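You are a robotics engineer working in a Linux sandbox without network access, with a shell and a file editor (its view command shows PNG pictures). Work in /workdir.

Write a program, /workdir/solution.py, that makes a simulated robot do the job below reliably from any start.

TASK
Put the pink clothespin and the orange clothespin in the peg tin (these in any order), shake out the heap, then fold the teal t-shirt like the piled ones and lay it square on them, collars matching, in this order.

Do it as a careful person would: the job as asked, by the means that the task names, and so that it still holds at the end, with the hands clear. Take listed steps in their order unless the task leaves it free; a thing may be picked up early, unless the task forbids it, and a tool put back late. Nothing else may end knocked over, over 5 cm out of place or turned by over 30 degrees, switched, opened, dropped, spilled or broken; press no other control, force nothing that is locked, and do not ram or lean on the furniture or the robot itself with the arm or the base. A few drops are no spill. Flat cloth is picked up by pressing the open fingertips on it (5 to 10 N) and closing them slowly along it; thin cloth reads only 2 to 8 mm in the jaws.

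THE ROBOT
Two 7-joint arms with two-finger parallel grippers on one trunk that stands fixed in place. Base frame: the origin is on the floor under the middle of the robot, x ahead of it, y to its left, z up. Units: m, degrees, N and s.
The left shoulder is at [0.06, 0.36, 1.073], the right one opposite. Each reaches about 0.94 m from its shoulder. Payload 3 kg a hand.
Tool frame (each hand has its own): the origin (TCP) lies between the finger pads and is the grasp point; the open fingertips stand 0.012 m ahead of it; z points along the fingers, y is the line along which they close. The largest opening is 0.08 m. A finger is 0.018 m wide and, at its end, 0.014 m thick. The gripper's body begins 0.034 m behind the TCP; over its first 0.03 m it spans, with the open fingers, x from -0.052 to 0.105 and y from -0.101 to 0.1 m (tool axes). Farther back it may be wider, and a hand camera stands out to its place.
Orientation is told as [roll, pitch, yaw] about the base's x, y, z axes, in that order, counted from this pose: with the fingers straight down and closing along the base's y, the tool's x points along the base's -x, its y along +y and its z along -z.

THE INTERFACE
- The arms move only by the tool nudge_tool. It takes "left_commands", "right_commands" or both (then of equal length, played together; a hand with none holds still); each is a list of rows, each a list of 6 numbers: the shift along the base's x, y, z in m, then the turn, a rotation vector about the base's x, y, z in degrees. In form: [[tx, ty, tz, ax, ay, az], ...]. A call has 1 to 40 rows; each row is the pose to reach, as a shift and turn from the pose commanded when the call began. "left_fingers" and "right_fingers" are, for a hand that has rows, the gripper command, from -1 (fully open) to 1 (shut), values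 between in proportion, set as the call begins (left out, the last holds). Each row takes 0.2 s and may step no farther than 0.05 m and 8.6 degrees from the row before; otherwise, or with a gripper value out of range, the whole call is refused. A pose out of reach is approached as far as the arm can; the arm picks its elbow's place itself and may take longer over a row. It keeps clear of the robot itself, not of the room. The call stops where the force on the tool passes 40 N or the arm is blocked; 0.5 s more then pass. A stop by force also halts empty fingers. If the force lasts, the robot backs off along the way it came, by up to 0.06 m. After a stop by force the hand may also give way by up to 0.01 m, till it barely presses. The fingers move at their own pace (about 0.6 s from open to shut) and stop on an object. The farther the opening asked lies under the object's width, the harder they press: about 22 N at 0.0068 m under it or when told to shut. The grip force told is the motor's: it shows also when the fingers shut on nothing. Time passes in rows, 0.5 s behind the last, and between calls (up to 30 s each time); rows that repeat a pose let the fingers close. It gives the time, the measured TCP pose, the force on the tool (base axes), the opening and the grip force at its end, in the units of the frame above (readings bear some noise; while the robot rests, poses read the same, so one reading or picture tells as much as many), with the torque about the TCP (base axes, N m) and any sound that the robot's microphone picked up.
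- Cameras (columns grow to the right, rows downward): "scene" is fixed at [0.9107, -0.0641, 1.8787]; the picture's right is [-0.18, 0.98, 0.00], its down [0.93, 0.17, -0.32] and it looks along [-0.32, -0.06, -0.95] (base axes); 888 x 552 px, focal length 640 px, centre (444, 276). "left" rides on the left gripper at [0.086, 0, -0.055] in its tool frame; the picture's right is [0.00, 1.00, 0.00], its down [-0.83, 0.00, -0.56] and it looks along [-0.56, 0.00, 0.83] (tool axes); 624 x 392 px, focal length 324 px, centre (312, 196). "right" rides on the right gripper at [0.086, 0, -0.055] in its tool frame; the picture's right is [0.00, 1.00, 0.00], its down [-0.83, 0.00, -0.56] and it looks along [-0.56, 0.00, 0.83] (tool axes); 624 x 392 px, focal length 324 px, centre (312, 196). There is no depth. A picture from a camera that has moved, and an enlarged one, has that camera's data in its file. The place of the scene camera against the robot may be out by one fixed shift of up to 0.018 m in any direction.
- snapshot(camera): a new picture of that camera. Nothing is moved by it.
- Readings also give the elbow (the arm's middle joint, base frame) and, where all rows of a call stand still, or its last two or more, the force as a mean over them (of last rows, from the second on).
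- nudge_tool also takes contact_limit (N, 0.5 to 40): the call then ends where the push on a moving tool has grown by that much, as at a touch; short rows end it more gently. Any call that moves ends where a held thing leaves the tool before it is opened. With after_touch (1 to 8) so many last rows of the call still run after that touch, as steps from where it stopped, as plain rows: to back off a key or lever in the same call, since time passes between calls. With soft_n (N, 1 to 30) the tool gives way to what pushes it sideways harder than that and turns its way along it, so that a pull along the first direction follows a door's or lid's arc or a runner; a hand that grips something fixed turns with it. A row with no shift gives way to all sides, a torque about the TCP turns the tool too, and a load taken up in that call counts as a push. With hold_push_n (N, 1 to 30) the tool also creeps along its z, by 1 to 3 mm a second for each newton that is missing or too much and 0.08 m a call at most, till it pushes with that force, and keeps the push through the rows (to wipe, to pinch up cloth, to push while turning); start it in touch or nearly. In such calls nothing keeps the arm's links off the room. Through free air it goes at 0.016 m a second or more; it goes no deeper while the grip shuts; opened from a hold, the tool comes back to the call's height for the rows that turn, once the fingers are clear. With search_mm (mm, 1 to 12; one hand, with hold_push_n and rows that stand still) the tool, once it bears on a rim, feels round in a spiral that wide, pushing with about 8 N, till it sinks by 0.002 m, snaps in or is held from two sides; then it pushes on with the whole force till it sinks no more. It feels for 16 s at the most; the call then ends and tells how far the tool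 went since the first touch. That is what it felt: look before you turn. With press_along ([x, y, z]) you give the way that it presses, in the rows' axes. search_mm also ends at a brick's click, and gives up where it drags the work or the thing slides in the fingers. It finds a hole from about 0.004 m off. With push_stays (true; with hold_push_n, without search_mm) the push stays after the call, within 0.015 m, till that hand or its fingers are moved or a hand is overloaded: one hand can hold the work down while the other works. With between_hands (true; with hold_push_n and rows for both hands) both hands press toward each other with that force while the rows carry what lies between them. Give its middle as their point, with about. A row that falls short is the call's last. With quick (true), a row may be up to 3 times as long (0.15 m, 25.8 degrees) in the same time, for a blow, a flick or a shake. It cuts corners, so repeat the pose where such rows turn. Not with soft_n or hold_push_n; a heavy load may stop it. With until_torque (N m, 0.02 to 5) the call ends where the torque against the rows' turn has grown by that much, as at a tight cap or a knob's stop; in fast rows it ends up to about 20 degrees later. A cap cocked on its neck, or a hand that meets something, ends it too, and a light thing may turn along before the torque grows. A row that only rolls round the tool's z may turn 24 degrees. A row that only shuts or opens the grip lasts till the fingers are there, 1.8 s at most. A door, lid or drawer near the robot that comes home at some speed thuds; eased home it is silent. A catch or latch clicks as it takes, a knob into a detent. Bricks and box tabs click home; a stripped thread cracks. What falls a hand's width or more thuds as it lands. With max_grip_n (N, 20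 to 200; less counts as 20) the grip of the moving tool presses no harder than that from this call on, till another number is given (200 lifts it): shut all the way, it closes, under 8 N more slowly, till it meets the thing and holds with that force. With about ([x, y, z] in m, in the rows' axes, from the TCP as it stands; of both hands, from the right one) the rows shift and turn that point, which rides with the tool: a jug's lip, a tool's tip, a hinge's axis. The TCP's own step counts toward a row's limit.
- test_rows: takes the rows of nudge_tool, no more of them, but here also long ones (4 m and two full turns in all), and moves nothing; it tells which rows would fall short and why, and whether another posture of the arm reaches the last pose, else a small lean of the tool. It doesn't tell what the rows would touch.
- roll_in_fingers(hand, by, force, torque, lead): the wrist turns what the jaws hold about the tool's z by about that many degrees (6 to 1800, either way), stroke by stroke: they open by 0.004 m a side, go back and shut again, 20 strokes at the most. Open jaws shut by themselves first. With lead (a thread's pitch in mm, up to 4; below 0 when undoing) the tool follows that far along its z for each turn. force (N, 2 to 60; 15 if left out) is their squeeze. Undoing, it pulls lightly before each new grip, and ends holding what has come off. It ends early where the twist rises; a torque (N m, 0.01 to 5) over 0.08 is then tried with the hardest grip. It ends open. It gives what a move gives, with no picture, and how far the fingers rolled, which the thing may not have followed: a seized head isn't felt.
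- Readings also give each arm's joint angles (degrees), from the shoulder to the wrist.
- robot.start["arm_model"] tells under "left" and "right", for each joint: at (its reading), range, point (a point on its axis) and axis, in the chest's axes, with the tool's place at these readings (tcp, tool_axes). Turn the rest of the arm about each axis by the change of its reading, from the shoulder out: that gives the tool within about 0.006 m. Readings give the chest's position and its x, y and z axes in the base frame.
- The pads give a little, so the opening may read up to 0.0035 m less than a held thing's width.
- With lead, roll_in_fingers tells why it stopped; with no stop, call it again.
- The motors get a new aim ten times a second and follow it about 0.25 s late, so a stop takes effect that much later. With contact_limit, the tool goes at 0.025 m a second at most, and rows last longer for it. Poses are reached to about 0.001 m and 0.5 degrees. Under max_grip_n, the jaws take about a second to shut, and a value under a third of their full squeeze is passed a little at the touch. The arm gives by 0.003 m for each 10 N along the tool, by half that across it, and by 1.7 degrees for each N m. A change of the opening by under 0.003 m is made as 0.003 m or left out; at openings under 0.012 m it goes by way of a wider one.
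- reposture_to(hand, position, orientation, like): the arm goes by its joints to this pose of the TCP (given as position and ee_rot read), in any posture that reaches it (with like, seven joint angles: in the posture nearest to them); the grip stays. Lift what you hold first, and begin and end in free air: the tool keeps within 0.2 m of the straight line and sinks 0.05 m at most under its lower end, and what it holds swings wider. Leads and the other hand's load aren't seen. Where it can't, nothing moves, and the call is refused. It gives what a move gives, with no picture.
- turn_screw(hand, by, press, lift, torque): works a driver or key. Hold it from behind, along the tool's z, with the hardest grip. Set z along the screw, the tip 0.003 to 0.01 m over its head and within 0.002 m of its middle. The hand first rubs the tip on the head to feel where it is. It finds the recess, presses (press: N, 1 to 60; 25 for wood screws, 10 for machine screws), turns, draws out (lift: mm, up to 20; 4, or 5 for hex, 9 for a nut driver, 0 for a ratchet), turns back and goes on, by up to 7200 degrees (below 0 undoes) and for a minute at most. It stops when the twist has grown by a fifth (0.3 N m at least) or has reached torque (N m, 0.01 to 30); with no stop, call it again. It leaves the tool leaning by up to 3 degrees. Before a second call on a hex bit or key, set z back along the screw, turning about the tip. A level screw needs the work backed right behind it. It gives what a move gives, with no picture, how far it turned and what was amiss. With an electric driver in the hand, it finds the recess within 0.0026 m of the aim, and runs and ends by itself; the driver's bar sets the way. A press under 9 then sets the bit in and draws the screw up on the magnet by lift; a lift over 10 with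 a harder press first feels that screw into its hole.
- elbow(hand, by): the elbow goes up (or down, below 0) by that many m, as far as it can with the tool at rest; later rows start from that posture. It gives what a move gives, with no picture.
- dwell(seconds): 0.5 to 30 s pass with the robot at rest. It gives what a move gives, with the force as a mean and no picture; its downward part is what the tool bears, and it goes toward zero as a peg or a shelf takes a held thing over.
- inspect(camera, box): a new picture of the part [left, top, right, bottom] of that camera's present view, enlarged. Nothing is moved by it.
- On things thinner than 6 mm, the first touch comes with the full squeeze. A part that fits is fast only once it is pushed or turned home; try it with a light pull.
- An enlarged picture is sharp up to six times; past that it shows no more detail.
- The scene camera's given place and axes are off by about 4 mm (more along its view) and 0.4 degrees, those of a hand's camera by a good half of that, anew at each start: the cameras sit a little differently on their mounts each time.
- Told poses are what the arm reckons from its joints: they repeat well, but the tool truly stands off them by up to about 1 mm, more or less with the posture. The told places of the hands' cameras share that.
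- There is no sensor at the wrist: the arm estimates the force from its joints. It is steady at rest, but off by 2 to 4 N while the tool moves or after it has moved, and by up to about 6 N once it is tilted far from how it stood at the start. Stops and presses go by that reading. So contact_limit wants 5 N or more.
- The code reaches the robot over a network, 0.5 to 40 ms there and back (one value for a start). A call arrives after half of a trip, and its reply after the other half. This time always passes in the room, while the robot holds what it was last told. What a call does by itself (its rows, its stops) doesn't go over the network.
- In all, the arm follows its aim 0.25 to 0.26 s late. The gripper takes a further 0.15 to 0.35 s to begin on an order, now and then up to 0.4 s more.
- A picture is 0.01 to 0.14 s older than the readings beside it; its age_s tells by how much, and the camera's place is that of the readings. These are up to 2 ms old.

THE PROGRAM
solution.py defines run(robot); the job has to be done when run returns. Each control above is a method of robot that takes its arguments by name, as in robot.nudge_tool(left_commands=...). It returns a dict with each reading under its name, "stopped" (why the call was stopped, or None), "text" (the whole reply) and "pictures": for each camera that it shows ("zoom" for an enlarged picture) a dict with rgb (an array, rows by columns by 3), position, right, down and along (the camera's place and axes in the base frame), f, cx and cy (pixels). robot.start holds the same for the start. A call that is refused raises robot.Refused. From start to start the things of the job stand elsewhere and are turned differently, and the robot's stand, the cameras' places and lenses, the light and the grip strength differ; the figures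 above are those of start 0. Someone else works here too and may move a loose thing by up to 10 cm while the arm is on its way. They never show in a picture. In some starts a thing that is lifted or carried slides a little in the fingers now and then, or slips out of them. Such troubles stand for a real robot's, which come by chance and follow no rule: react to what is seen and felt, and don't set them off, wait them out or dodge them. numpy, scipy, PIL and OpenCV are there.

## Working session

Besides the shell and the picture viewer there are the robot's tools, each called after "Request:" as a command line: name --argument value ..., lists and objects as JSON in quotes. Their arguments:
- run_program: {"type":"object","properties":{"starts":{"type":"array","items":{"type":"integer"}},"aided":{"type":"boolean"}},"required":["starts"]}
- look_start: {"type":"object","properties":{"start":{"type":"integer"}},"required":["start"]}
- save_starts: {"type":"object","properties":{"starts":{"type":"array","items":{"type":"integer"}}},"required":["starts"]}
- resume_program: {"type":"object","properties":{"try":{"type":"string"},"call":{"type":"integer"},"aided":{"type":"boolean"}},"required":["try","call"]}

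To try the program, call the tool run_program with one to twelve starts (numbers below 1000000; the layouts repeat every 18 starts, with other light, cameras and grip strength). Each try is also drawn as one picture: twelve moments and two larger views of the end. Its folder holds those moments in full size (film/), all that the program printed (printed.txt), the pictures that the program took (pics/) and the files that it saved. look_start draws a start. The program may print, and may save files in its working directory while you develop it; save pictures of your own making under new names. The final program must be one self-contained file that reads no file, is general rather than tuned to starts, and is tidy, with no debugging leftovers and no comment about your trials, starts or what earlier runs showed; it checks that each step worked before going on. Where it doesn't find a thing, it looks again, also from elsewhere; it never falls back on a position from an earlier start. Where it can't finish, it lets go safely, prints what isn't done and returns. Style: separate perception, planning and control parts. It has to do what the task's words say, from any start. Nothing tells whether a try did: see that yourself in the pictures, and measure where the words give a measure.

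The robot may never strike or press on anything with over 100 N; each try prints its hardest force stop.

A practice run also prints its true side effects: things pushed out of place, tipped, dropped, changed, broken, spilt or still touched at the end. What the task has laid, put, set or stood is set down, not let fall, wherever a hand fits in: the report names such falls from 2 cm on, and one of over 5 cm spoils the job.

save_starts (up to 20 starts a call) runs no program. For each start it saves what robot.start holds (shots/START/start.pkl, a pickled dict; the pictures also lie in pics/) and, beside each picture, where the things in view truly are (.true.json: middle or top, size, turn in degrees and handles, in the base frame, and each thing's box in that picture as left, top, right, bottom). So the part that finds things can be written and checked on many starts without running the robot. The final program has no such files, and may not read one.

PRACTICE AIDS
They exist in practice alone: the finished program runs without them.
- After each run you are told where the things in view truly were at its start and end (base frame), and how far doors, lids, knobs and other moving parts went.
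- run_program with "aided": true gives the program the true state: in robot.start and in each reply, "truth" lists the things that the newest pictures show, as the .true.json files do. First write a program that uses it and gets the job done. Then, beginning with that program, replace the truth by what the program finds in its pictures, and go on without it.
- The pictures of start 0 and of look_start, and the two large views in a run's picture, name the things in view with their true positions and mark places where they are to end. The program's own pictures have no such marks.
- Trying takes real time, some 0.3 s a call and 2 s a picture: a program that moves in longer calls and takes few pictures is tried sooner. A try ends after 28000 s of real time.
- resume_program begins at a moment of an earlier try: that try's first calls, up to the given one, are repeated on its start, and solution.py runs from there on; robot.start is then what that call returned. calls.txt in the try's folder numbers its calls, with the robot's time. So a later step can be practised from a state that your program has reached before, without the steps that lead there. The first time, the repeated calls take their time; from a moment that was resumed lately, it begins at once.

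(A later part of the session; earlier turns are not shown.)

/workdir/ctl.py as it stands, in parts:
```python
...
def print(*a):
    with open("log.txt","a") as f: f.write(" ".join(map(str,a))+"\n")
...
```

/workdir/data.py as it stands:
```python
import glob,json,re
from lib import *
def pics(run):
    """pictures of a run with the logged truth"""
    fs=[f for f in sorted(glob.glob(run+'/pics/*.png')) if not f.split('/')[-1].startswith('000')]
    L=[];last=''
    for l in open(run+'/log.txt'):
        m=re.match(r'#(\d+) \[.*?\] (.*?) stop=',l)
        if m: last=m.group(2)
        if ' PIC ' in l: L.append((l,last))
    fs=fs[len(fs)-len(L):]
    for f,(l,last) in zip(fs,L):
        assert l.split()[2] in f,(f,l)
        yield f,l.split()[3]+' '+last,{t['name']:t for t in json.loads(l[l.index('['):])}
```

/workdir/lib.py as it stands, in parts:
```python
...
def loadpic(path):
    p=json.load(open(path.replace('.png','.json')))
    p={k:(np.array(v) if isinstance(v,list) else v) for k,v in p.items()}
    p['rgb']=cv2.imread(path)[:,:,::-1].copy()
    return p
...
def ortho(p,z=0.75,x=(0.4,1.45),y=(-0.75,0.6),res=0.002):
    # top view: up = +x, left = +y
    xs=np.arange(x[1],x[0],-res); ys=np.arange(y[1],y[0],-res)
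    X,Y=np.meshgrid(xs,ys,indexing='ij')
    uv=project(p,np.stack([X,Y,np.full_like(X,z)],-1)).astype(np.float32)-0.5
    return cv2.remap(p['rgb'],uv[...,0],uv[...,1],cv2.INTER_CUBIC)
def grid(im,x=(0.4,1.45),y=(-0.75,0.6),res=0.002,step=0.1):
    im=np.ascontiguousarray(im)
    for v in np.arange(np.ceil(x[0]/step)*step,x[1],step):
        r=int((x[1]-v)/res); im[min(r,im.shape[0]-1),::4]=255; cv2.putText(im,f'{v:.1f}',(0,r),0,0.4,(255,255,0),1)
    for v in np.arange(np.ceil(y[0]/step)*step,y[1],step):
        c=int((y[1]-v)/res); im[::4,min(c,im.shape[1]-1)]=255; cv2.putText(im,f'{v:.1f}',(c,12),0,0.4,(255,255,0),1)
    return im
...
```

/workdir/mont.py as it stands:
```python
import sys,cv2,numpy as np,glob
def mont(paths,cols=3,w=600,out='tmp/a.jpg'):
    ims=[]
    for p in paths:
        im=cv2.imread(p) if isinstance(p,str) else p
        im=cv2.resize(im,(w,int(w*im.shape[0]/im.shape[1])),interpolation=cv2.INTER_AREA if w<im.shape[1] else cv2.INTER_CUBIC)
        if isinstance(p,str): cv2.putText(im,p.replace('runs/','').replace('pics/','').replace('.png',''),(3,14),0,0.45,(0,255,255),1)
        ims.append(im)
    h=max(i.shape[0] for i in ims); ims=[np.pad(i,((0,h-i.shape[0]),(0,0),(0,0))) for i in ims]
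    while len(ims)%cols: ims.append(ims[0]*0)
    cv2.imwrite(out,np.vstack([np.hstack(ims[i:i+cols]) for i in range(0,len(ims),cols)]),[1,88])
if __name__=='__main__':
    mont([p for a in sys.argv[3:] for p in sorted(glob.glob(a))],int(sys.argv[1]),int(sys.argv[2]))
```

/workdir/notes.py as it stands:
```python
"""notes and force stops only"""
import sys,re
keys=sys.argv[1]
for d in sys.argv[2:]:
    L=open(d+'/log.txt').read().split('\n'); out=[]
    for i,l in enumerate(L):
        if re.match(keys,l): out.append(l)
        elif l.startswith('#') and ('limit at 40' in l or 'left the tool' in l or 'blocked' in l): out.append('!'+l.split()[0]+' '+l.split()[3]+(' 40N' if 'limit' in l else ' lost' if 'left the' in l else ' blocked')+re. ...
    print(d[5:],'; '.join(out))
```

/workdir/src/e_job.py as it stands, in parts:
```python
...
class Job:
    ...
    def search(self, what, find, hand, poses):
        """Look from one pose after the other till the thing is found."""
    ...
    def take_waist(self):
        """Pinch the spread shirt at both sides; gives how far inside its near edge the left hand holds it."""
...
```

```bash
cd /workdir && tail -32 runs/026_start9/log.txt | grep -v PIC | cut -c1-190 | head -22; grep -h -A2 "reposture\|take_waist:91[67]" runs/026_start{0,1,2,3,13}/log.txt | grep -v "^--" | cut -c1-170 | head -12; grep -B7 -A2 "limit at 40" runs/026_start3/log.txt | cut -c1-260;  grep -B7 -A2 "limit at 40" runs/025_start9/log.txt | cut -c1-260
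```

```text
     r [0.5333, -0.4845, 0.9171] [-14.5, 3.9, 89.5] F [1.3, -0.5, -0.8] gap 0.0353 q [10.0, 1.4, -24.4, 149.1, 1.5, 14.6, -105.8]
#118 [189.0s rt1700] look_from:647 take_waist:907 stop=None
     l [0.4995, -0.0194, 1.2706] [0.1, 0.0, -0.1] F [1.1, -0.2, 0.4] gap 0.035 q [97.0, 11.0, -63.5, 82.0, 9.7, 93.0, 34.3]
     r [0.459, -0.4211, 1.2707] [0.1, 0.2, -0.1] F [0.8, 0.5, -0.5] gap 0.0353 q [-6.5, -26.5, -1.7, 116.0, -0.7, 90.7, -7.8]
NECKFIT [0.755, 0.1332] 88.6013 0.0008
CROSS [0.7432, -0.2026] -2.0 [0.7394, -0.4846] 85.9958 [-0.216, 0.218] -0.1864 0.1518
Traceback (most recent call last):
  File "solution.py", line 1094, in run
    try: _run(spy)
         ~~~~^^^^^
  File "solution.py", line 1013, in run
    job.lay_doubled(job.take_waist())
                    ~~~~~~~~~~~~~~^^
  File "solution.py", line 916, in take_waist
    arms.reposture(LEFT, ((0.5, 0.1, 0.95), tool(-15, 18)), NEAR_POSTURE)
    ~~~~~~~~~~~~~~^^^^^^^^^^^^^^^^^^^^^^^^^^^^^^^^^^^^^^^^^^^^^^^^^^^^^^^
  File "solution.py", line 590, in reposture
    self.reading = self.robot.reposture_to(hand=hand, position=[float(v) for v in position],
                   ~~~~~~~~~~~~~~~~~~~~~~~^^^^^^^^^^^^^^^^^^^^^^^^^^^^^^^^^^^^^^^^^^^^^^^^^^
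  File "solution.py", line 1075, in call
#133 [207.5s rt1739] take_waist:916 run:1013 stop=None
     l [0.5004, 0.1002, 0.9503] [0.0, -17.9, -15.1] F [2.1, 0.1, 0.3] gap 0.0346 q [45.8, -0.6, -15.9, 145.4, -15.0, 18.4, 28.4]
     r [0.46, -0.4209, 1.2701] [0.0, 0.0, 0.1] F [1.2, -1.0, -1.2] gap 0.0352 q [-5.4, -26.5, -2.4, 116.2, -1.0, 90.3, -7.7]
#134 [211.5s rt1746] take_waist:917 run:1013 stop=None
     l [0.5002, 0.0999, 0.9504] [0.0, -17.8, -15.1] F [2.9, 2.3, 0.5] gap 0.0346 q [45.8, -0.6, -15.8, 145.4, -14.9, 18.5, 28.4]
     r [0.8699, -0.2083, 0.8903] [-0.1, 20.1, 174.7] F [2.2, 0.5, 0.2] gap 0.0352 q [-4.7, 57.3, 24.8, 66.6, -36.6, 43.5, -145.3]
#129 [208.1s rt1784] take_waist:916 run:1013 stop=None
     l [0.4997, 0.1006, 0.9503] [-0.3, -18.0, -14.9] F [2.5, 1.2, -1.3] gap 0.0353 q [43.6, -0.7, -13.7, 145.6, -14.5, 18.2, 28.1]
     r [0.459, -0.4202, 1.2707] [0.3, 0.0, 0.1] F [-1.7, 1.7, 2.8] gap 0.0353 q [-6.4, -26.6, -1.8, 116.2, -0.5, 90.4, -8.1]
#130 [212.0s rt1792] take_waist:917 run:1013 stop=None
     l [0.4999, 0.1002, 0.9501] [-0.3, -17.9, -14.9] F [2.4, 2.4, -1.7] gap 0.0353 q [43.6, -0.7, -13.6, 145.5, -14.4, 18.3, 28.1]
     r [0.8701, -0.2273, 0.89] [0.2, 19.8, 175.0] F [-2.3, -0.1, 1.1] gap 0.0353 q [-6.1, 56.6, 24.4, 67.8, -35.9, 43.0, -147.0]
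     r [0.4664, -0.4904, 0.7927] [0.2, -6.0, 47.1] F [-0.6, 0.2, -0.5] gap 0.0798 q [-17.4, 16.3, 1.8, 150.4, 24.8, 11.8, -87.0]
#176 [291.4s rt3504] slide_pile:793 run:1017 stop=None
     l [0.6517, -0.2117, 0.7715] [11.0, -4.9, -133.0] F [0.4, 0.1, -0.3] gap 0.0034 q [33.3, 74.6, 20.2, 48.2, -18.1, 48.6, -84.6]
     r [0.4792, -0.4764, 0.7711] [0.2, -6.0, 47.0] F [-1.3, -0.4, -0.7] gap 0.0798 q [-16.7, 21.2, 3.7, 147.8, 26.1, 9.1, -86.0]
#177 [293.1s rt3561] slide_pile:794 run:1017 stop=None
     l [0.6495, -0.218, 0.7731] [11.1, -4.6, -132.8] F [7.1, 10.1, 3.6] gap 0.0034 q [34.3, 75.5, 19.9, 46.3, -18.2, 49.5, -84.0]
     r [0.4832, -0.4689, 0.7712] [0.2, -5.8, 47.3] F [-10.4, -11.2, 1.0] gap 0.0798 q [-15.0, 21.3, 3.1, 147.5, 25.3, 9.3, -84.4]
#178 [295.8s rt3665] slide_pile:795 run:1017 stop=stopped in row 12 (right hand): the force on the tool passed its limit at 40 N (the readings are from after the stop); the commanded pose is now the measured one
     l [0.6217, -0.2409, 0.7719] [10.9, -4.4, -105.7] F [-0.5, 2.8, 0.6] gap 0.0034 q [41.1, 72.7, 11.9, 49.8, -17.2, 47.1, -51.2]
     r [0.5933, -0.5417, 0.7719] [0.0, -5.2, 74.9] F [-2.2, -1.0, 0.3] gap 0.0798 q [-20.7, 33.0, 1.6, 122.1, 10.0, 25.7, -103.4]
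     r [0.4689, -0.496, 0.794] [0.3, -6.1, 48.5] F [0.6, -0.4, -2.3] gap 0.0801 q [-1.4, 17.3, -12.7, 148.3, 37.4, 15.2, -98.2]
#188 [322.5s rt3674] slide_pile:793 bring_pile:804 stop=None
     l [0.6495, -0.2132, 0.7706] [11.0, -5.0, -131.9] F [1.4, 2.0, -0.3] gap 0.0045 q [40.7, 72.6, 5.5, 49.4, -0.4, 47.0, -89.3]
     r [0.4812, -0.4815, 0.7719] [0.3, -6.0, 48.5] F [1.6, -0.4, -1.2] gap 0.0801 q [-2.4, 22.0, -8.7, 145.5, 41.3, 13.0, -99.2]
#189 [324.2s rt3727] slide_pile:794 bring_pile:804 stop=None
     l [0.6469, -0.2201, 0.7715] [11.1, -4.8, -131.8] F [8.8, 9.5, -0.2] gap 0.0042 q [41.4, 73.8, 5.3, 47.1, -0.8, 48.0, -88.5]
     r [0.4856, -0.4738, 0.7719] [0.3, -5.8, 48.2] F [-8.3, -11.7, 1.5] gap 0.0801 q [-1.1, 22.2, -8.9, 145.2, 40.7, 13.0, -97.2]
#190 [327.1s rt3833] slide_pile:795 bring_pile:804 stop=stopped in row 12 (right hand): the force on the tool passed its limit at 40 N (the readings are from after the stop); the commanded pose is now the measured one
     l [0.6063, -0.2406, 0.7707] [10.9, -4.6, -103.3] F [1.5, 2.5, -0.9] gap 0.0042 q [50.0, 68.5, -3.3, 57.1, 0.5, 42.9, -54.1]
     r [0.5896, -0.541, 0.7751] [0.2, -5.7, 76.9] F [-2.0, -3.2, 2.2] gap 0.0801 q [-8.3, 32.9, -10.1, 121.9, 24.0, 28.3, -115.2]
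```

```bash
cd /workdir && python3 notes.py 'CROSS|FOLDEDGE|NECKFIT|SPAN|STRETCH' runs/025_start17 | cut -c1-500; python3 - <<'E'
from st import select
from lib import *
from mont import mont
from data import pics
ims=[]
for run in ('025_start17','026_start17'):
  for f,c,t in pics('runs/'+run):
    if ('take_waist' in c and 'left' in f) or 'take_fold_end' in c and 'left' in f or 'take_collar_end' in c and 'right' in f and len(ims)%3==2:
        X=(0.45,1.05);Y=(-0.45,0.25);r=0.0016
        im=grid(ortho(loadpic(f),0.755,X,Y,r),X,Y,r)[:,:,::-1].copy(); ims.append(im)
        T=t['teal t-shirt']; print(f,T['own_corners'],T['neck'])
mont(ims,3,ims[0].shape[1])
E
```

```text
025_start17 STRETCH 0.7269; STRETCH 0.5756; NECKFIT [0.7751, 0.1455] 85.5543 0.0007; CROSS [0.7504, -0.1896] -4.2258 [0.7257, -0.4886] 83.7742 [-0.23, 0.226] -0.1939 0.145; SPAN 0.3401; STRETCH 0.379; FOLDEDGE [0.5717, 0.0532] -0.002 -0.082; NECKFIT [0.8097, -0.1747] -14.2649 0.005; SPAN 0.2533; STRETCH 0.2888
runs/025_start17/pics/159_left.png [[0.527, -0.483, 0.791], [0.929, -0.508, 0.76], [0.887, -0.028, 0.751], [0.615, 0.04, 0.751]] [0.779, 0.155, 0.752]
runs/025_start17/pics/183_left.png [[0.857, 0.074, 0.752], [0.829, -0.3, 0.752], [0.853, -0.313, 0.755], [0.79, 0.113, 0.751]] [0.953, -0.126, 0.767]
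runs/025_start17/pics/193_right.png [[0.732, 0.074, 0.752], [0.73, -0.291, 0.776], [0.734, -0.292, 0.793], [0.664, 0.115, 0.751]] [0.828, -0.125, 0.769]
runs/026_start17/pics/160_left.png [[0.52, -0.508, 0.791], [0.884, -0.481, 0.752], [0.931, -0.038, 0.751], [0.616, 0.003, 0.751]] [0.754, 0.124, 0.752]
runs/026_start17/pics/185_left.png [[0.881, 0.081, 0.752], [0.837, -0.297, 0.753], [0.821, -0.334, 0.755], [0.821, 0.086, 0.764]] [0.923, -0.152, 0.753]
runs/026_start17/pics/195_right.png [[0.827, 0.074, 0.752], [0.762, -0.29, 0.753], [0.764, -0.306, 0.765], [0.765, 0.081, 0.764]] [0.861, -0.16, 0.754]
```

View /workdir/tmp/a.jpg

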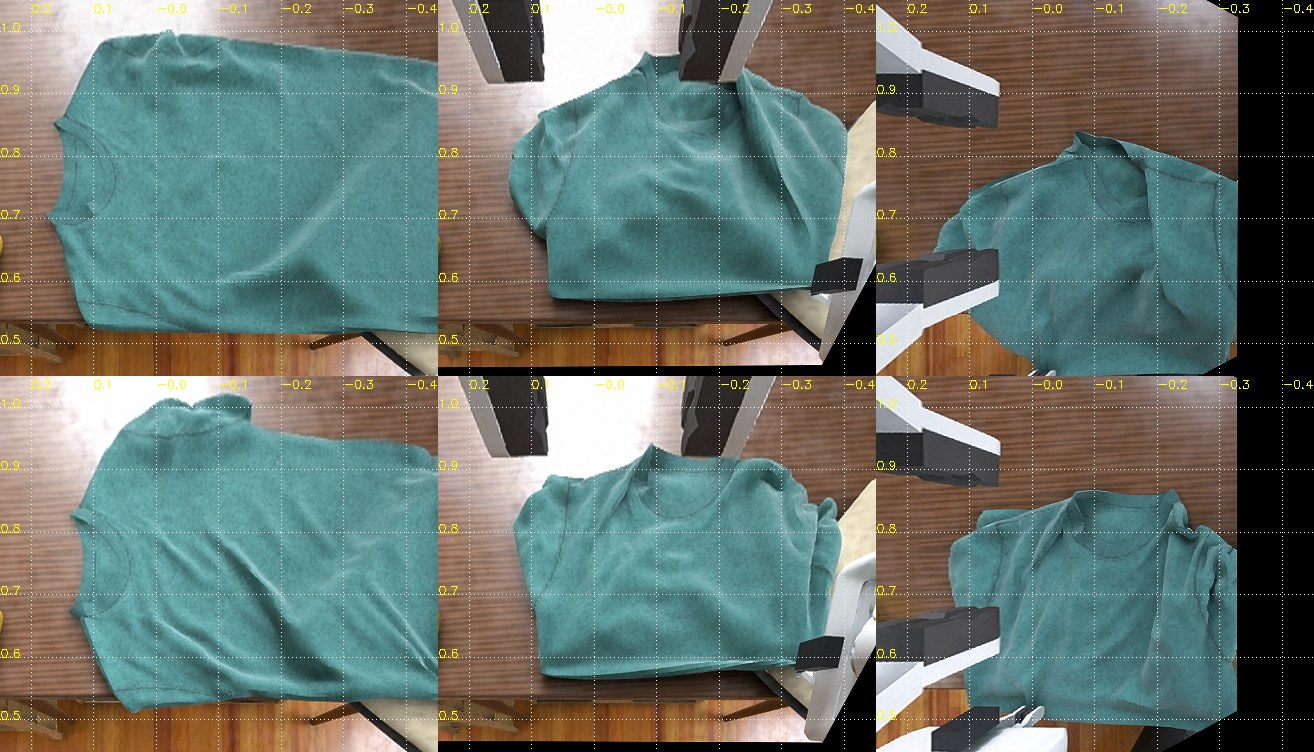

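```bash
cd /workdir && cat > t_skew.py <<'E'
from data import pics
import glob,re,sys,json,numpy as np
rows=[]
for run in sorted(sum((glob.glob('runs/'+g) for g in sys.argv[1:]),[]),key=lambda r:(r[5:8],int(re.findall(r'\d+',r)[-1]))):
    L=open(run+'/log.txt').read()
    if 'ENDGAP' not in L: continue
    A=list(pics(run))
    W=[t for f,c,t in A if 'take_waist' in c][0]['teal t-shirt']; F=[t for f,c,t in A if 'take_fold_end' in c and 'left' in f][0]['teal t-shirt']; E=[t for f,c,t in A if 'take_collar_end' in c][0]['teal t-shirt']
    nf=re.findall(r'NECKFIT (\[.*?\]) (\S+) (\S+)',L); cr=re.search(r'CROSS (\[.*?\]) (\S+) (\[.*?\]) (\S+) (\[.*?\]) (\S+) (\S+)',L).groups()
    n=np.array(json.loads(nf[0][0])); na=float(nf[0][1]); ax=float(cr[1])+90; h=np.array(json.loads(cr[2])); ha=float(cr[3])
    fe=re.search(r'FOLDEDGE (\[.*?\]) (\S+) (\S+)',L).groups(); held=json.loads(fe[0]); Ly=held[1]+float(fe[2])
    K=np.array(W['own_corners']); w=np.array(json.loads(cr[0])); d=np.array([np.cos(np.radians(ax-90)),np.sin(np.radians(ax-90))])
    pl,pr=w+d*float(cr[5]),w+d*float(cr[6])
    sw="'swing': 1" in L
    gaps=re.findall(r'pinch:\d+ take_waist.*\n.*gap (\S+).*\n.*gap (\S+)',L)[-1]
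    Lx=0.455 if '025' in run else 0.52 if '026' in run else 0.455
    k=np.array(F['own_corners']); e=np.array(E['own_corners'])
    print(run[5:].ljust(12),'sw',int(sw),'neck %.1f hem %.1f ax %.1f len %.3f'%(na,ha,ax,np.linalg.norm(n-h)),'hemLy %.3f hemRy %.3f'%(K[0][1]-pl[1],K[1][1]-pr[1]),'g',*gaps,'| laid hemL %.3f %.3f hemR %.3f neck %.3f %.3f'%(k[0][0]-0.572,k[0][1]-Ly,k[1][0]-0.572,F['neck'][0]-0.572,F['neck'][1]-Ly),'| drag hemL %.3f %.3f hemR %.3f neck %.3f %.3f'%(e[0][0]-Lx,e[0][1]-Ly,e[1][0]-Lx,E['neck'][0]-Lx,E['neck'][1]-Ly),nf[-1][1][:5])
E
python3 t_skew.py '025_*' '026_*'
```

```text
025_start0   sw 0 neck 92.9 hem 85.2 ax 88.0 len 0.614 hemLy -0.297 hemRy -0.292 g 0.0029 0.0051 | laid hemL 0.273 0.090 hemR 0.245 neck 0.344 -0.142 | drag hemL 0.274 0.089 hemR 0.251 neck 0.337 -0.144 -0.93
025_start2   sw 0 neck 90.9 hem 86.2 ax 88.2 len 0.622 hemLy -0.310 hemRy -0.304 g 0.0034 0.0034 | laid hemL 0.312 0.052 hemR 0.265 neck 0.327 -0.132 | drag hemL 0.299 0.052 hemR 0.262 neck 0.310 -0.136 2.262
025_start3   sw 1 neck 88.2 hem 79.9 ax 88.0 len 0.618 hemLy -0.319 hemRy -0.308 g 0.0027 0.0034 | laid hemL 0.305 0.090 hemR 0.272 neck 0.343 -0.153 | drag hemL 0.288 0.092 hemR 0.269 neck 0.328 -0.150 -0.35
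025_start4   sw 0 neck 83.4 hem 81.3 ax 83.4 len 0.630 hemLy -0.286 hemRy -0.296 g 0.0038 0.0042 | laid hemL 0.259 0.078 hemR 0.254 neck 0.344 -0.157 | drag hemL 0.264 0.072 hemR 0.272 neck 0.340 -0.166 -7.96
025_start5   sw 1 neck 92.0 hem 86.0 ax 88.0 len 0.620 hemLy -0.304 hemRy -0.298 g 0.0027 0.0039 | laid hemL 0.299 0.055 hemR 0.259 neck 0.337 -0.136 | drag hemL 0.296 0.052 hemR 0.262 neck 0.326 -0.141 -0.73
025_start7   sw 0 neck 85.3 hem 87.9 ax 88.0 len 0.622 hemLy -0.290 hemRy -0.270 g 0.0022 0.0037 | laid hemL 0.287 0.099 hemR 0.271 neck 0.341 -0.162 | drag hemL 0.282 0.092 hemR 0.265 neck 0.325 -0.168 -10.6
025_start8   sw 1 neck 86.7 hem 86.6 ax 88.0 len 0.636 hemLy -0.294 hemRy -0.309 g 0.0036 0.0043 | laid hemL 0.282 0.074 hemR 0.275 neck 0.335 -0.147 | drag hemL 0.277 0.072 hemR 0.271 neck 0.327 -0.154 -6.99
025_start9   sw 0 neck 86.0 hem 84.3 ax 86.3 len 0.608 hemLy -0.306 hemRy -0.278 g 0.0028 0.0039 | laid hemL 0.271 0.093 hemR 0.240 neck 0.344 -0.137 | drag hemL 0.286 0.085 hemR 0.246 neck 0.335 -0.148 -4.48
025_start13  sw 1 neck 85.8 hem 87.5 ax 88.0 len 0.638 hemLy -0.313 hemRy -0.304 g 0.0025 0.0038 | laid hemL 0.308 0.093 hemR 0.259 neck 0.342 -0.152 | drag hemL 0.294 0.094 hemR 0.267 neck 0.325 -0.153 -6.73
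025_start14  sw 0 neck 90.5 hem 84.9 ax 88.0 len 0.628 hemLy -0.320 hemRy -0.303 g 0.0027 0.0032 | laid hemL 0.278 0.078 hemR 0.263 neck 0.331 -0.132 | drag hemL 0.298 0.074 hemR 0.264 neck 0.328 -0.129 -2.31
025_start17  sw 1 neck 85.6 hem 83.8 ax 85.8 len 0.636 hemLy -0.308 hemRy -0.308 g 0.0027 0.0027 | laid hemL 0.285 0.103 hemR 0.257 neck 0.381 -0.097 | drag hemL 0.277 0.103 hemR 0.275 neck 0.373 -0.096 -14.2
026_start0   sw 0 neck 87.4 hem 85.1 ax 87.4 len 0.600 hemLy -0.300 hemRy -0.275 g 0.0038 0.0035 | laid hemL 0.256 0.093 hemR 0.247 neck 0.335 -0.141 | drag hemL 0.260 0.094 hemR 0.235 neck 0.329 -0.144 -1.43
026_start1   sw 1 neck 84.1 hem 78.7 ax 84.1 len 0.624 hemLy -0.246 hemRy -0.299 g 0.0034 0.0034 | laid hemL 0.242 0.121 hemR 0.279 neck 0.349 -0.165 | drag hemL 0.241 0.119 hemR 0.270 neck 0.345 -0.169 -8.85
026_start2   sw 0 neck 85.1 hem 83.7 ax 85.7 len 0.634 hemLy -0.303 hemRy -0.311 g 0.003 0.0042 | laid hemL 0.253 0.096 hemR 0.245 neck 0.318 -0.144 | drag hemL 0.247 0.095 hemR 0.257 neck 0.317 -0.149 -7.09
026_start3   sw 1 neck 88.2 hem 82.4 ax 88.0 len 0.606 hemLy -0.300 hemRy -0.295 g 0.003 0.0034 | laid hemL 0.308 0.072 hemR 0.257 neck 0.345 -0.137 | drag hemL 0.305 0.064 hemR 0.245 neck 0.335 -0.148 -0.21
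026_start4   sw 0 neck 90.1 hem 86.9 ax 88.9 len 0.614 hemLy -0.306 hemRy -0.292 g 0.0023 0.0042 | laid hemL 0.264 0.079 hemR 0.252 neck 0.333 -0.141 | drag hemL 0.297 0.083 hemR 0.248 neck 0.331 -0.145 -5.39
026_start5   sw 1 neck 92.0 hem 88.1 ax 90.1 len 0.597 hemLy -0.295 hemRy -0.263 g 0.003 0.0042 | laid hemL 0.307 0.085 hemR 0.275 neck 0.346 -0.148 | drag hemL 0.301 0.082 hemR 0.263 neck 0.338 -0.150 -2.29
026_start7   sw 0 neck 85.7 hem 85.2 ax 87.2 len 0.636 hemLy -0.284 hemRy -0.306 g 0.003 0.004 | laid hemL 0.273 0.089 hemR 0.238 neck 0.349 -0.153 | drag hemL 0.262 0.090 hemR 0.244 neck 0.339 -0.156 -2.94
026_start8   sw 1 neck 91.1 hem 86.0 ax 88.0 len 0.622 hemLy -0.324 hemRy -0.295 g 0.0027 0.0037 | laid hemL 0.317 0.077 hemR 0.261 neck 0.340 -0.140 | drag hemL 0.304 0.071 hemR 0.239 neck 0.322 -0.148 -3.24
026_start13  sw 1 neck 92.7 hem 88.1 ax 90.1 len 0.621 hemLy -0.307 hemRy -0.294 g 0.0028 0.0038 | laid hemL 0.305 0.055 hemR 0.267 neck 0.336 -0.129 | drag hemL 0.301 0.051 hemR 0.263 neck 0.329 -0.133 0.927
026_start14  sw 0 neck 88.7 hem 84.1 ax 88.0 len 0.628 hemLy -0.307 hemRy -0.307 g 0.0027 0.0035 | laid hemL 0.280 0.094 hemR 0.256 neck 0.325 -0.141 | drag hemL 0.280 0.080 hemR 0.255 neck 0.319 -0.141 -3.03
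026_start17  sw 1 neck 89.5 hem 84.3 ax 88.0 len 0.600 hemLy -0.293 hemRy -0.254 g 0.003 0.004 | laid hemL 0.309 0.093 hemR 0.265 neck 0.351 -0.140 | drag hemL 0.307 0.086 hemR 0.242 neck 0.341 -0.148 -3.05
```

```bash
cd /workdir && python3 notes.py 'SLID|PILE' runs/026_* | sed 's/SLID/|/g; s/None//g' | cut -c1-330; grep -h "^SLID" runs/02[3-6]*/log.txt | grep -c .; grep -H "^SLID.*row" runs/02[2-6]*/log.txt | cut -c1-100; python3 - <<'E'
import re,glob
for run in sorted(glob.glob('runs/026_*')):
    L=open(run+'/log.txt').read().split('\n')
    i=[k for k,l in enumerate(L) if 'slide_pile:795 run' in l]
    if i: print(run[9:],L[i[0]-1][5:75],'->',L[i[0]+2][5:75])
E
```

```text
026_start0 | [-0.145, 11.0]  0.7738 0.7708; PILE [0.6629, -0.4183] -34.4265; | [-0.16, 12.0]  0.7742 0.77; PILE [0.6628, -0.433] -39.8056; | [-0.15, 11.0]  0.7704 0.7719
026_start1 | [-0.15, 11.0]  0.775 0.77; PILE [0.6709, -0.4194] -32.6192; | [-0.125, 11.0]  0.7735 0.7701; PILE [0.6451, -0.4241] -41.9872; | [-0.16, 12.0]  0.7732 0.7696; PILE [0.6536, -0.4229] -39.6991; !#106 pinch:822 40Nr; | [-0.15, 11.0]  0.769 0.7724
026_start13 | [-0.15, 11.0]  0.7733 0.7704; PILE [0.6588, -0.4215] -36.1582; | [-0.16, 12.0]  0.7747 0.7687; PILE [0.6668, -0.4323] -39.5881; !#113 pinch:822 40Nr; | [-0.15, 11.0]  0.7691 0.7724
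026_start14 | [-0.16, 11.0]  0.7728 0.7712; PILE [0.6706, -0.4194] -33.6901; | [-0.13, 11.0]  0.7729 0.7683; PILE [0.6518, -0.4192] -40.3331; | [-0.16, 12.0]  0.7743 0.7692; PILE [0.6617, -0.4331] -39.9364; | [-0.16, 11.0]  0.7678 0.7718
026_start17 | [-0.155, 11.0]  0.7731 0.7698; PILE [0.6677, -0.4197] -35.4258; | [-0.16, 12.0]  0.7737 0.7701; PILE [0.665, -0.432] -39.8056; | [-0.155, 11.0]  0.7684 0.7731
026_start2 | [-0.15, 11.0]  0.7739 0.7703; PILE [0.6592, -0.4192] -36.4692; | [-0.16, 12.0]  0.7743 0.7694; PILE [0.6671, -0.4326] -39.1875; | [-0.15, 11.0]  0.7701 0.7705
026_start3 | [-0.155, 11.0]  0.7734 0.7707; PILE [0.6747, -0.4188] -34.5923; | [-0.135, 11.0]  0.7742 0.7685; PILE [0.6581, -0.419] -39.6991; | [-0.16, 12.0]  0.7753 0.7701; PILE [0.6643, -0.4353] -42.6627; !#178 slide_pile:795 40Nr; | [-0.16, 11.0] row 12 (right  0.7719 0.7719
026_start4 | [-0.12, 11.0]  0.7733 0.7706; PILE [0.6534, -0.4222] -40.3331; | [-0.16, 12.0]  0.7739 0.7689; PILE [0.6677, -0.4299] -39.8056; | [-0.15, 11.0]  0.7705 0.7721
026_start5 | [-0.155, 11.0]  0.7734 0.7696; PILE [0.6596, -0.417] -36.2803; | [-0.16, 12.0]  0.774 0.7695; PILE [0.6632, -0.4314] -41.1859; | [-0.155, 11.0]  0.7737 0.7721
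026_start7 | [-0.135, 11.0]  0.7733 0.7706; PILE [0.6597, -0.421] -35.7274; | [-0.16, 12.0]  0.7744 0.7691; PILE [0.6745, -0.437] -38.5302; | [-0.155, 11.0]  0.7705 0.7719
026_start8 | [-0.14, 11.0]  0.7709 0.7698; PILE [0.645, -0.4114] -36.7029; | [-0.16, 12.0]  0.7742 0.7701; PILE [0.6631, -0.4211] -36.8699; | [-0.16, 12.0]  0.7749 0.77; PILE [0.6629, -0.4339] -39.7462; !#117 pinch:822 40Nr; | [-0.15, 11.0]  0.7675 0.7727
026_start9 | [-0.125, 11.0]  0.7731 0.7704; PILE [0.658, -0.4259] -38.8114; | [-0.16, 12.0]  0.7747 0.7699; PILE [0.6643, -0.4373] -42.1087; !#98 pinch:822 40Nr
177
runs/022_start0/log.txt:SLID (12, 12, None) stopped in row 3 (right hand): t [1.8, 1.9, 1.9] [0.4, 0
runs/022_start1/log.txt:SLID (15, 12, None) stopped in row 8 (right hand): t [-0.5, 2.6, -2.7] [-1.0
runs/022_start2/log.txt:SLID (12, 16, 0.0) stopped in row 4 (right hand): t [0.4, 0.6, 0.4] [-2.6, 1
runs/022_start2/log.txt:SLID (15, 12, None) stopped in row 6 (right hand): t [0.6, 1.8, 1.2] [-3.8, 
runs/022_start3/log.txt:SLID (9, 16, None) stopped in row 3 (right hand): t [1.0, 0.4, 1.0] [-0.7, -
runs/022_start3/log.txt:SLID (12, 16, 0.002) stopped in row 4 (right hand): t [-0.7, 1.3, -1.8] [-3.
runs/022_start3/log.txt:SLID (12, 22, None) stopped in row 6 (right hand): t [-0.1, 2.2, 0.0] [-2.5,
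runs/023_start4/log.txt:SLID (12, 16, 0.0) stopped in row 4 (right hand): t [1.5, -2.1, -1.0] [0.1, 
runs/023_start4/log.txt:SLID (12, 12, None) stopped in row 2 (right hand): t [-0.3, 0.3, 0.1] [-4.8,
runs/023_start4/log.txt:SLID (9, 16, None) stopped in row 8 (right hand): t [2.3, 0.8, -0.3] [-0.1, 
runs/023_start5/log.txt:SLID (12, 16, 0.002) stopped in row 3 (right hand): t [-0.2, 2.3, 0.9] [-1.8
runs/023_start5/log.txt:SLID (15, 12, None) stopped in row 5 (right hand): t [-0.3, 1.9, 2.0] [-0.4,
runs/024_start0/log.txt:SLID [-0.165, 11.0] row 16 (right  0.7791 0.784
runs/024_start1/log.txt:SLID [-0.165, 12.0] row 8 (right h 0.7809 0.7816
runs/024_start1/log.txt:SLID [-0.165, 11.0] row 13 (right  0.7856 0.7839
runs/024_start14/log.txt:SLID [-0.165, 11.0] row 5 (right h 0.7756 0.7745
runs/024_start14/log.txt:SLID [-0.16, 11.0] row 17 (right  0.7758 0.7783
runs/024_start2/log.txt:SLID [-0.165, 11.0] row 10 (right  0.774 0.7812
runs/024_start4/log.txt:SLID [-0.15, 11.0] row 12 (right  0.7735 0.7905
runs/024_start7/log.txt:SLID [-0.16, 11.0] row 5 (right h 0.7765 0.7761
runs/024_start7/log.txt:SLID [-0.155, 11.0] row 12 (right  0.7766 0.7759
runs/024_start9/log.txt:SLID [-0.165, 11.0] row 7 (right h 0.7738 0.7804
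runs/025_start9/log.txt:SLID [-0.16, 11.0] row 12 (right  0.7707 0.7751
runs/026_start3/log.txt:SLID [-0.16, 11.0] row 12 (right  0.7719 0.7719
start0 r [0.4824, -0.4764, 0.7701] [0.0, -5.7, 49.7] F [-5.9, -11.2, 2.2] gap -> r [0.6634, -0.5555, 0.7719] [0.0, -5.1, 93.9] F [2.0, -14.1, -0.2] gap
start1 r [0.4727, -0.4658, 0.7701] [0.3, -5.3, 49.9] F [-10.6, -12.3, 0.0] ga -> r [0.6637, -0.5612, 0.7724] [0.1, -5.1, 93.5] F [0.6, -13.7, 2.4] gap 
start13 r [0.4868, -0.4774, 0.7694] [0.1, -5.7, 50.1] F [-7.5, -10.7, 0.0] gap -> r [0.6657, -0.5618, 0.7724] [0.1, -5.4, 93.7] F [2.2, -15.0, 0.0] gap 
start14 r [0.4812, -0.4765, 0.7692] [-0.2, -5.8, 50.2] F [-8.2, -13.4, 1.6] ga -> r [0.6715, -0.5607, 0.7718] [-0.2, -5.3, 94.4] F [1.8, -14.1, 0.3] gap
start17 r [0.4841, -0.4757, 0.7701] [0.0, -5.3, 49.9] F [-9.4, -13.1, 0.2] gap -> r [0.6703, -0.558, 0.7731] [-0.4, -4.9, 93.1] F [0.1, -15.5, 1.9] gap 
start2 r [0.4885, -0.4795, 0.7684] [0.0, -5.1, 50.3] F [-10.7, -12.2, 1.4] ga -> r [0.6681, -0.5577, 0.7705] [0.0, -4.9, 93.8] F [0.0, -13.8, 1.1] gap 
start3 r [0.4832, -0.4689, 0.7712] [0.2, -5.8, 47.3] F [-10.4, -11.2, 1.0] ga -> r [0.5933, -0.5417, 0.7719] [0.0, -5.2, 74.9] F [-2.2, -1.0, 0.3] gap 
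start4 r [0.4875, -0.4725, 0.7698] [-0.1, -5.8, 50.1] F [-11.5, -11.9, 0.4] g -> r [0.6623, -0.523, 0.7721] [-0.1, -5.5, 93.0] F [-0.4, -14.0, 0.7] gap
start5 r [0.4809, -0.4696, 0.7704] [0.2, -5.5, 48.5] F [-9.7, -11.8, 1.4] gap -> r [0.6671, -0.5553, 0.7721] [0.0, -5.4, 94.1] F [-0.6, -15.2, 0.5] gap
start7 r [0.4952, -0.484, 0.7691] [0.2, -5.4, 51.2] F [-10.3, -12.2, 1.0] gap -> r [0.6584, -0.5493, 0.7719] [0.0, -5.4, 93.1] F [0.5, -14.7, -0.1] gap
start8 r [0.4818, -0.477, 0.77] [0.1, -5.3, 50.1] F [-11.1, -13.8, 1.6] gap 0 -> r [0.6584, -0.5546, 0.7727] [-0.1, -5.2, 92.9] F [-1.5, -17.6, 2.4] ga
```

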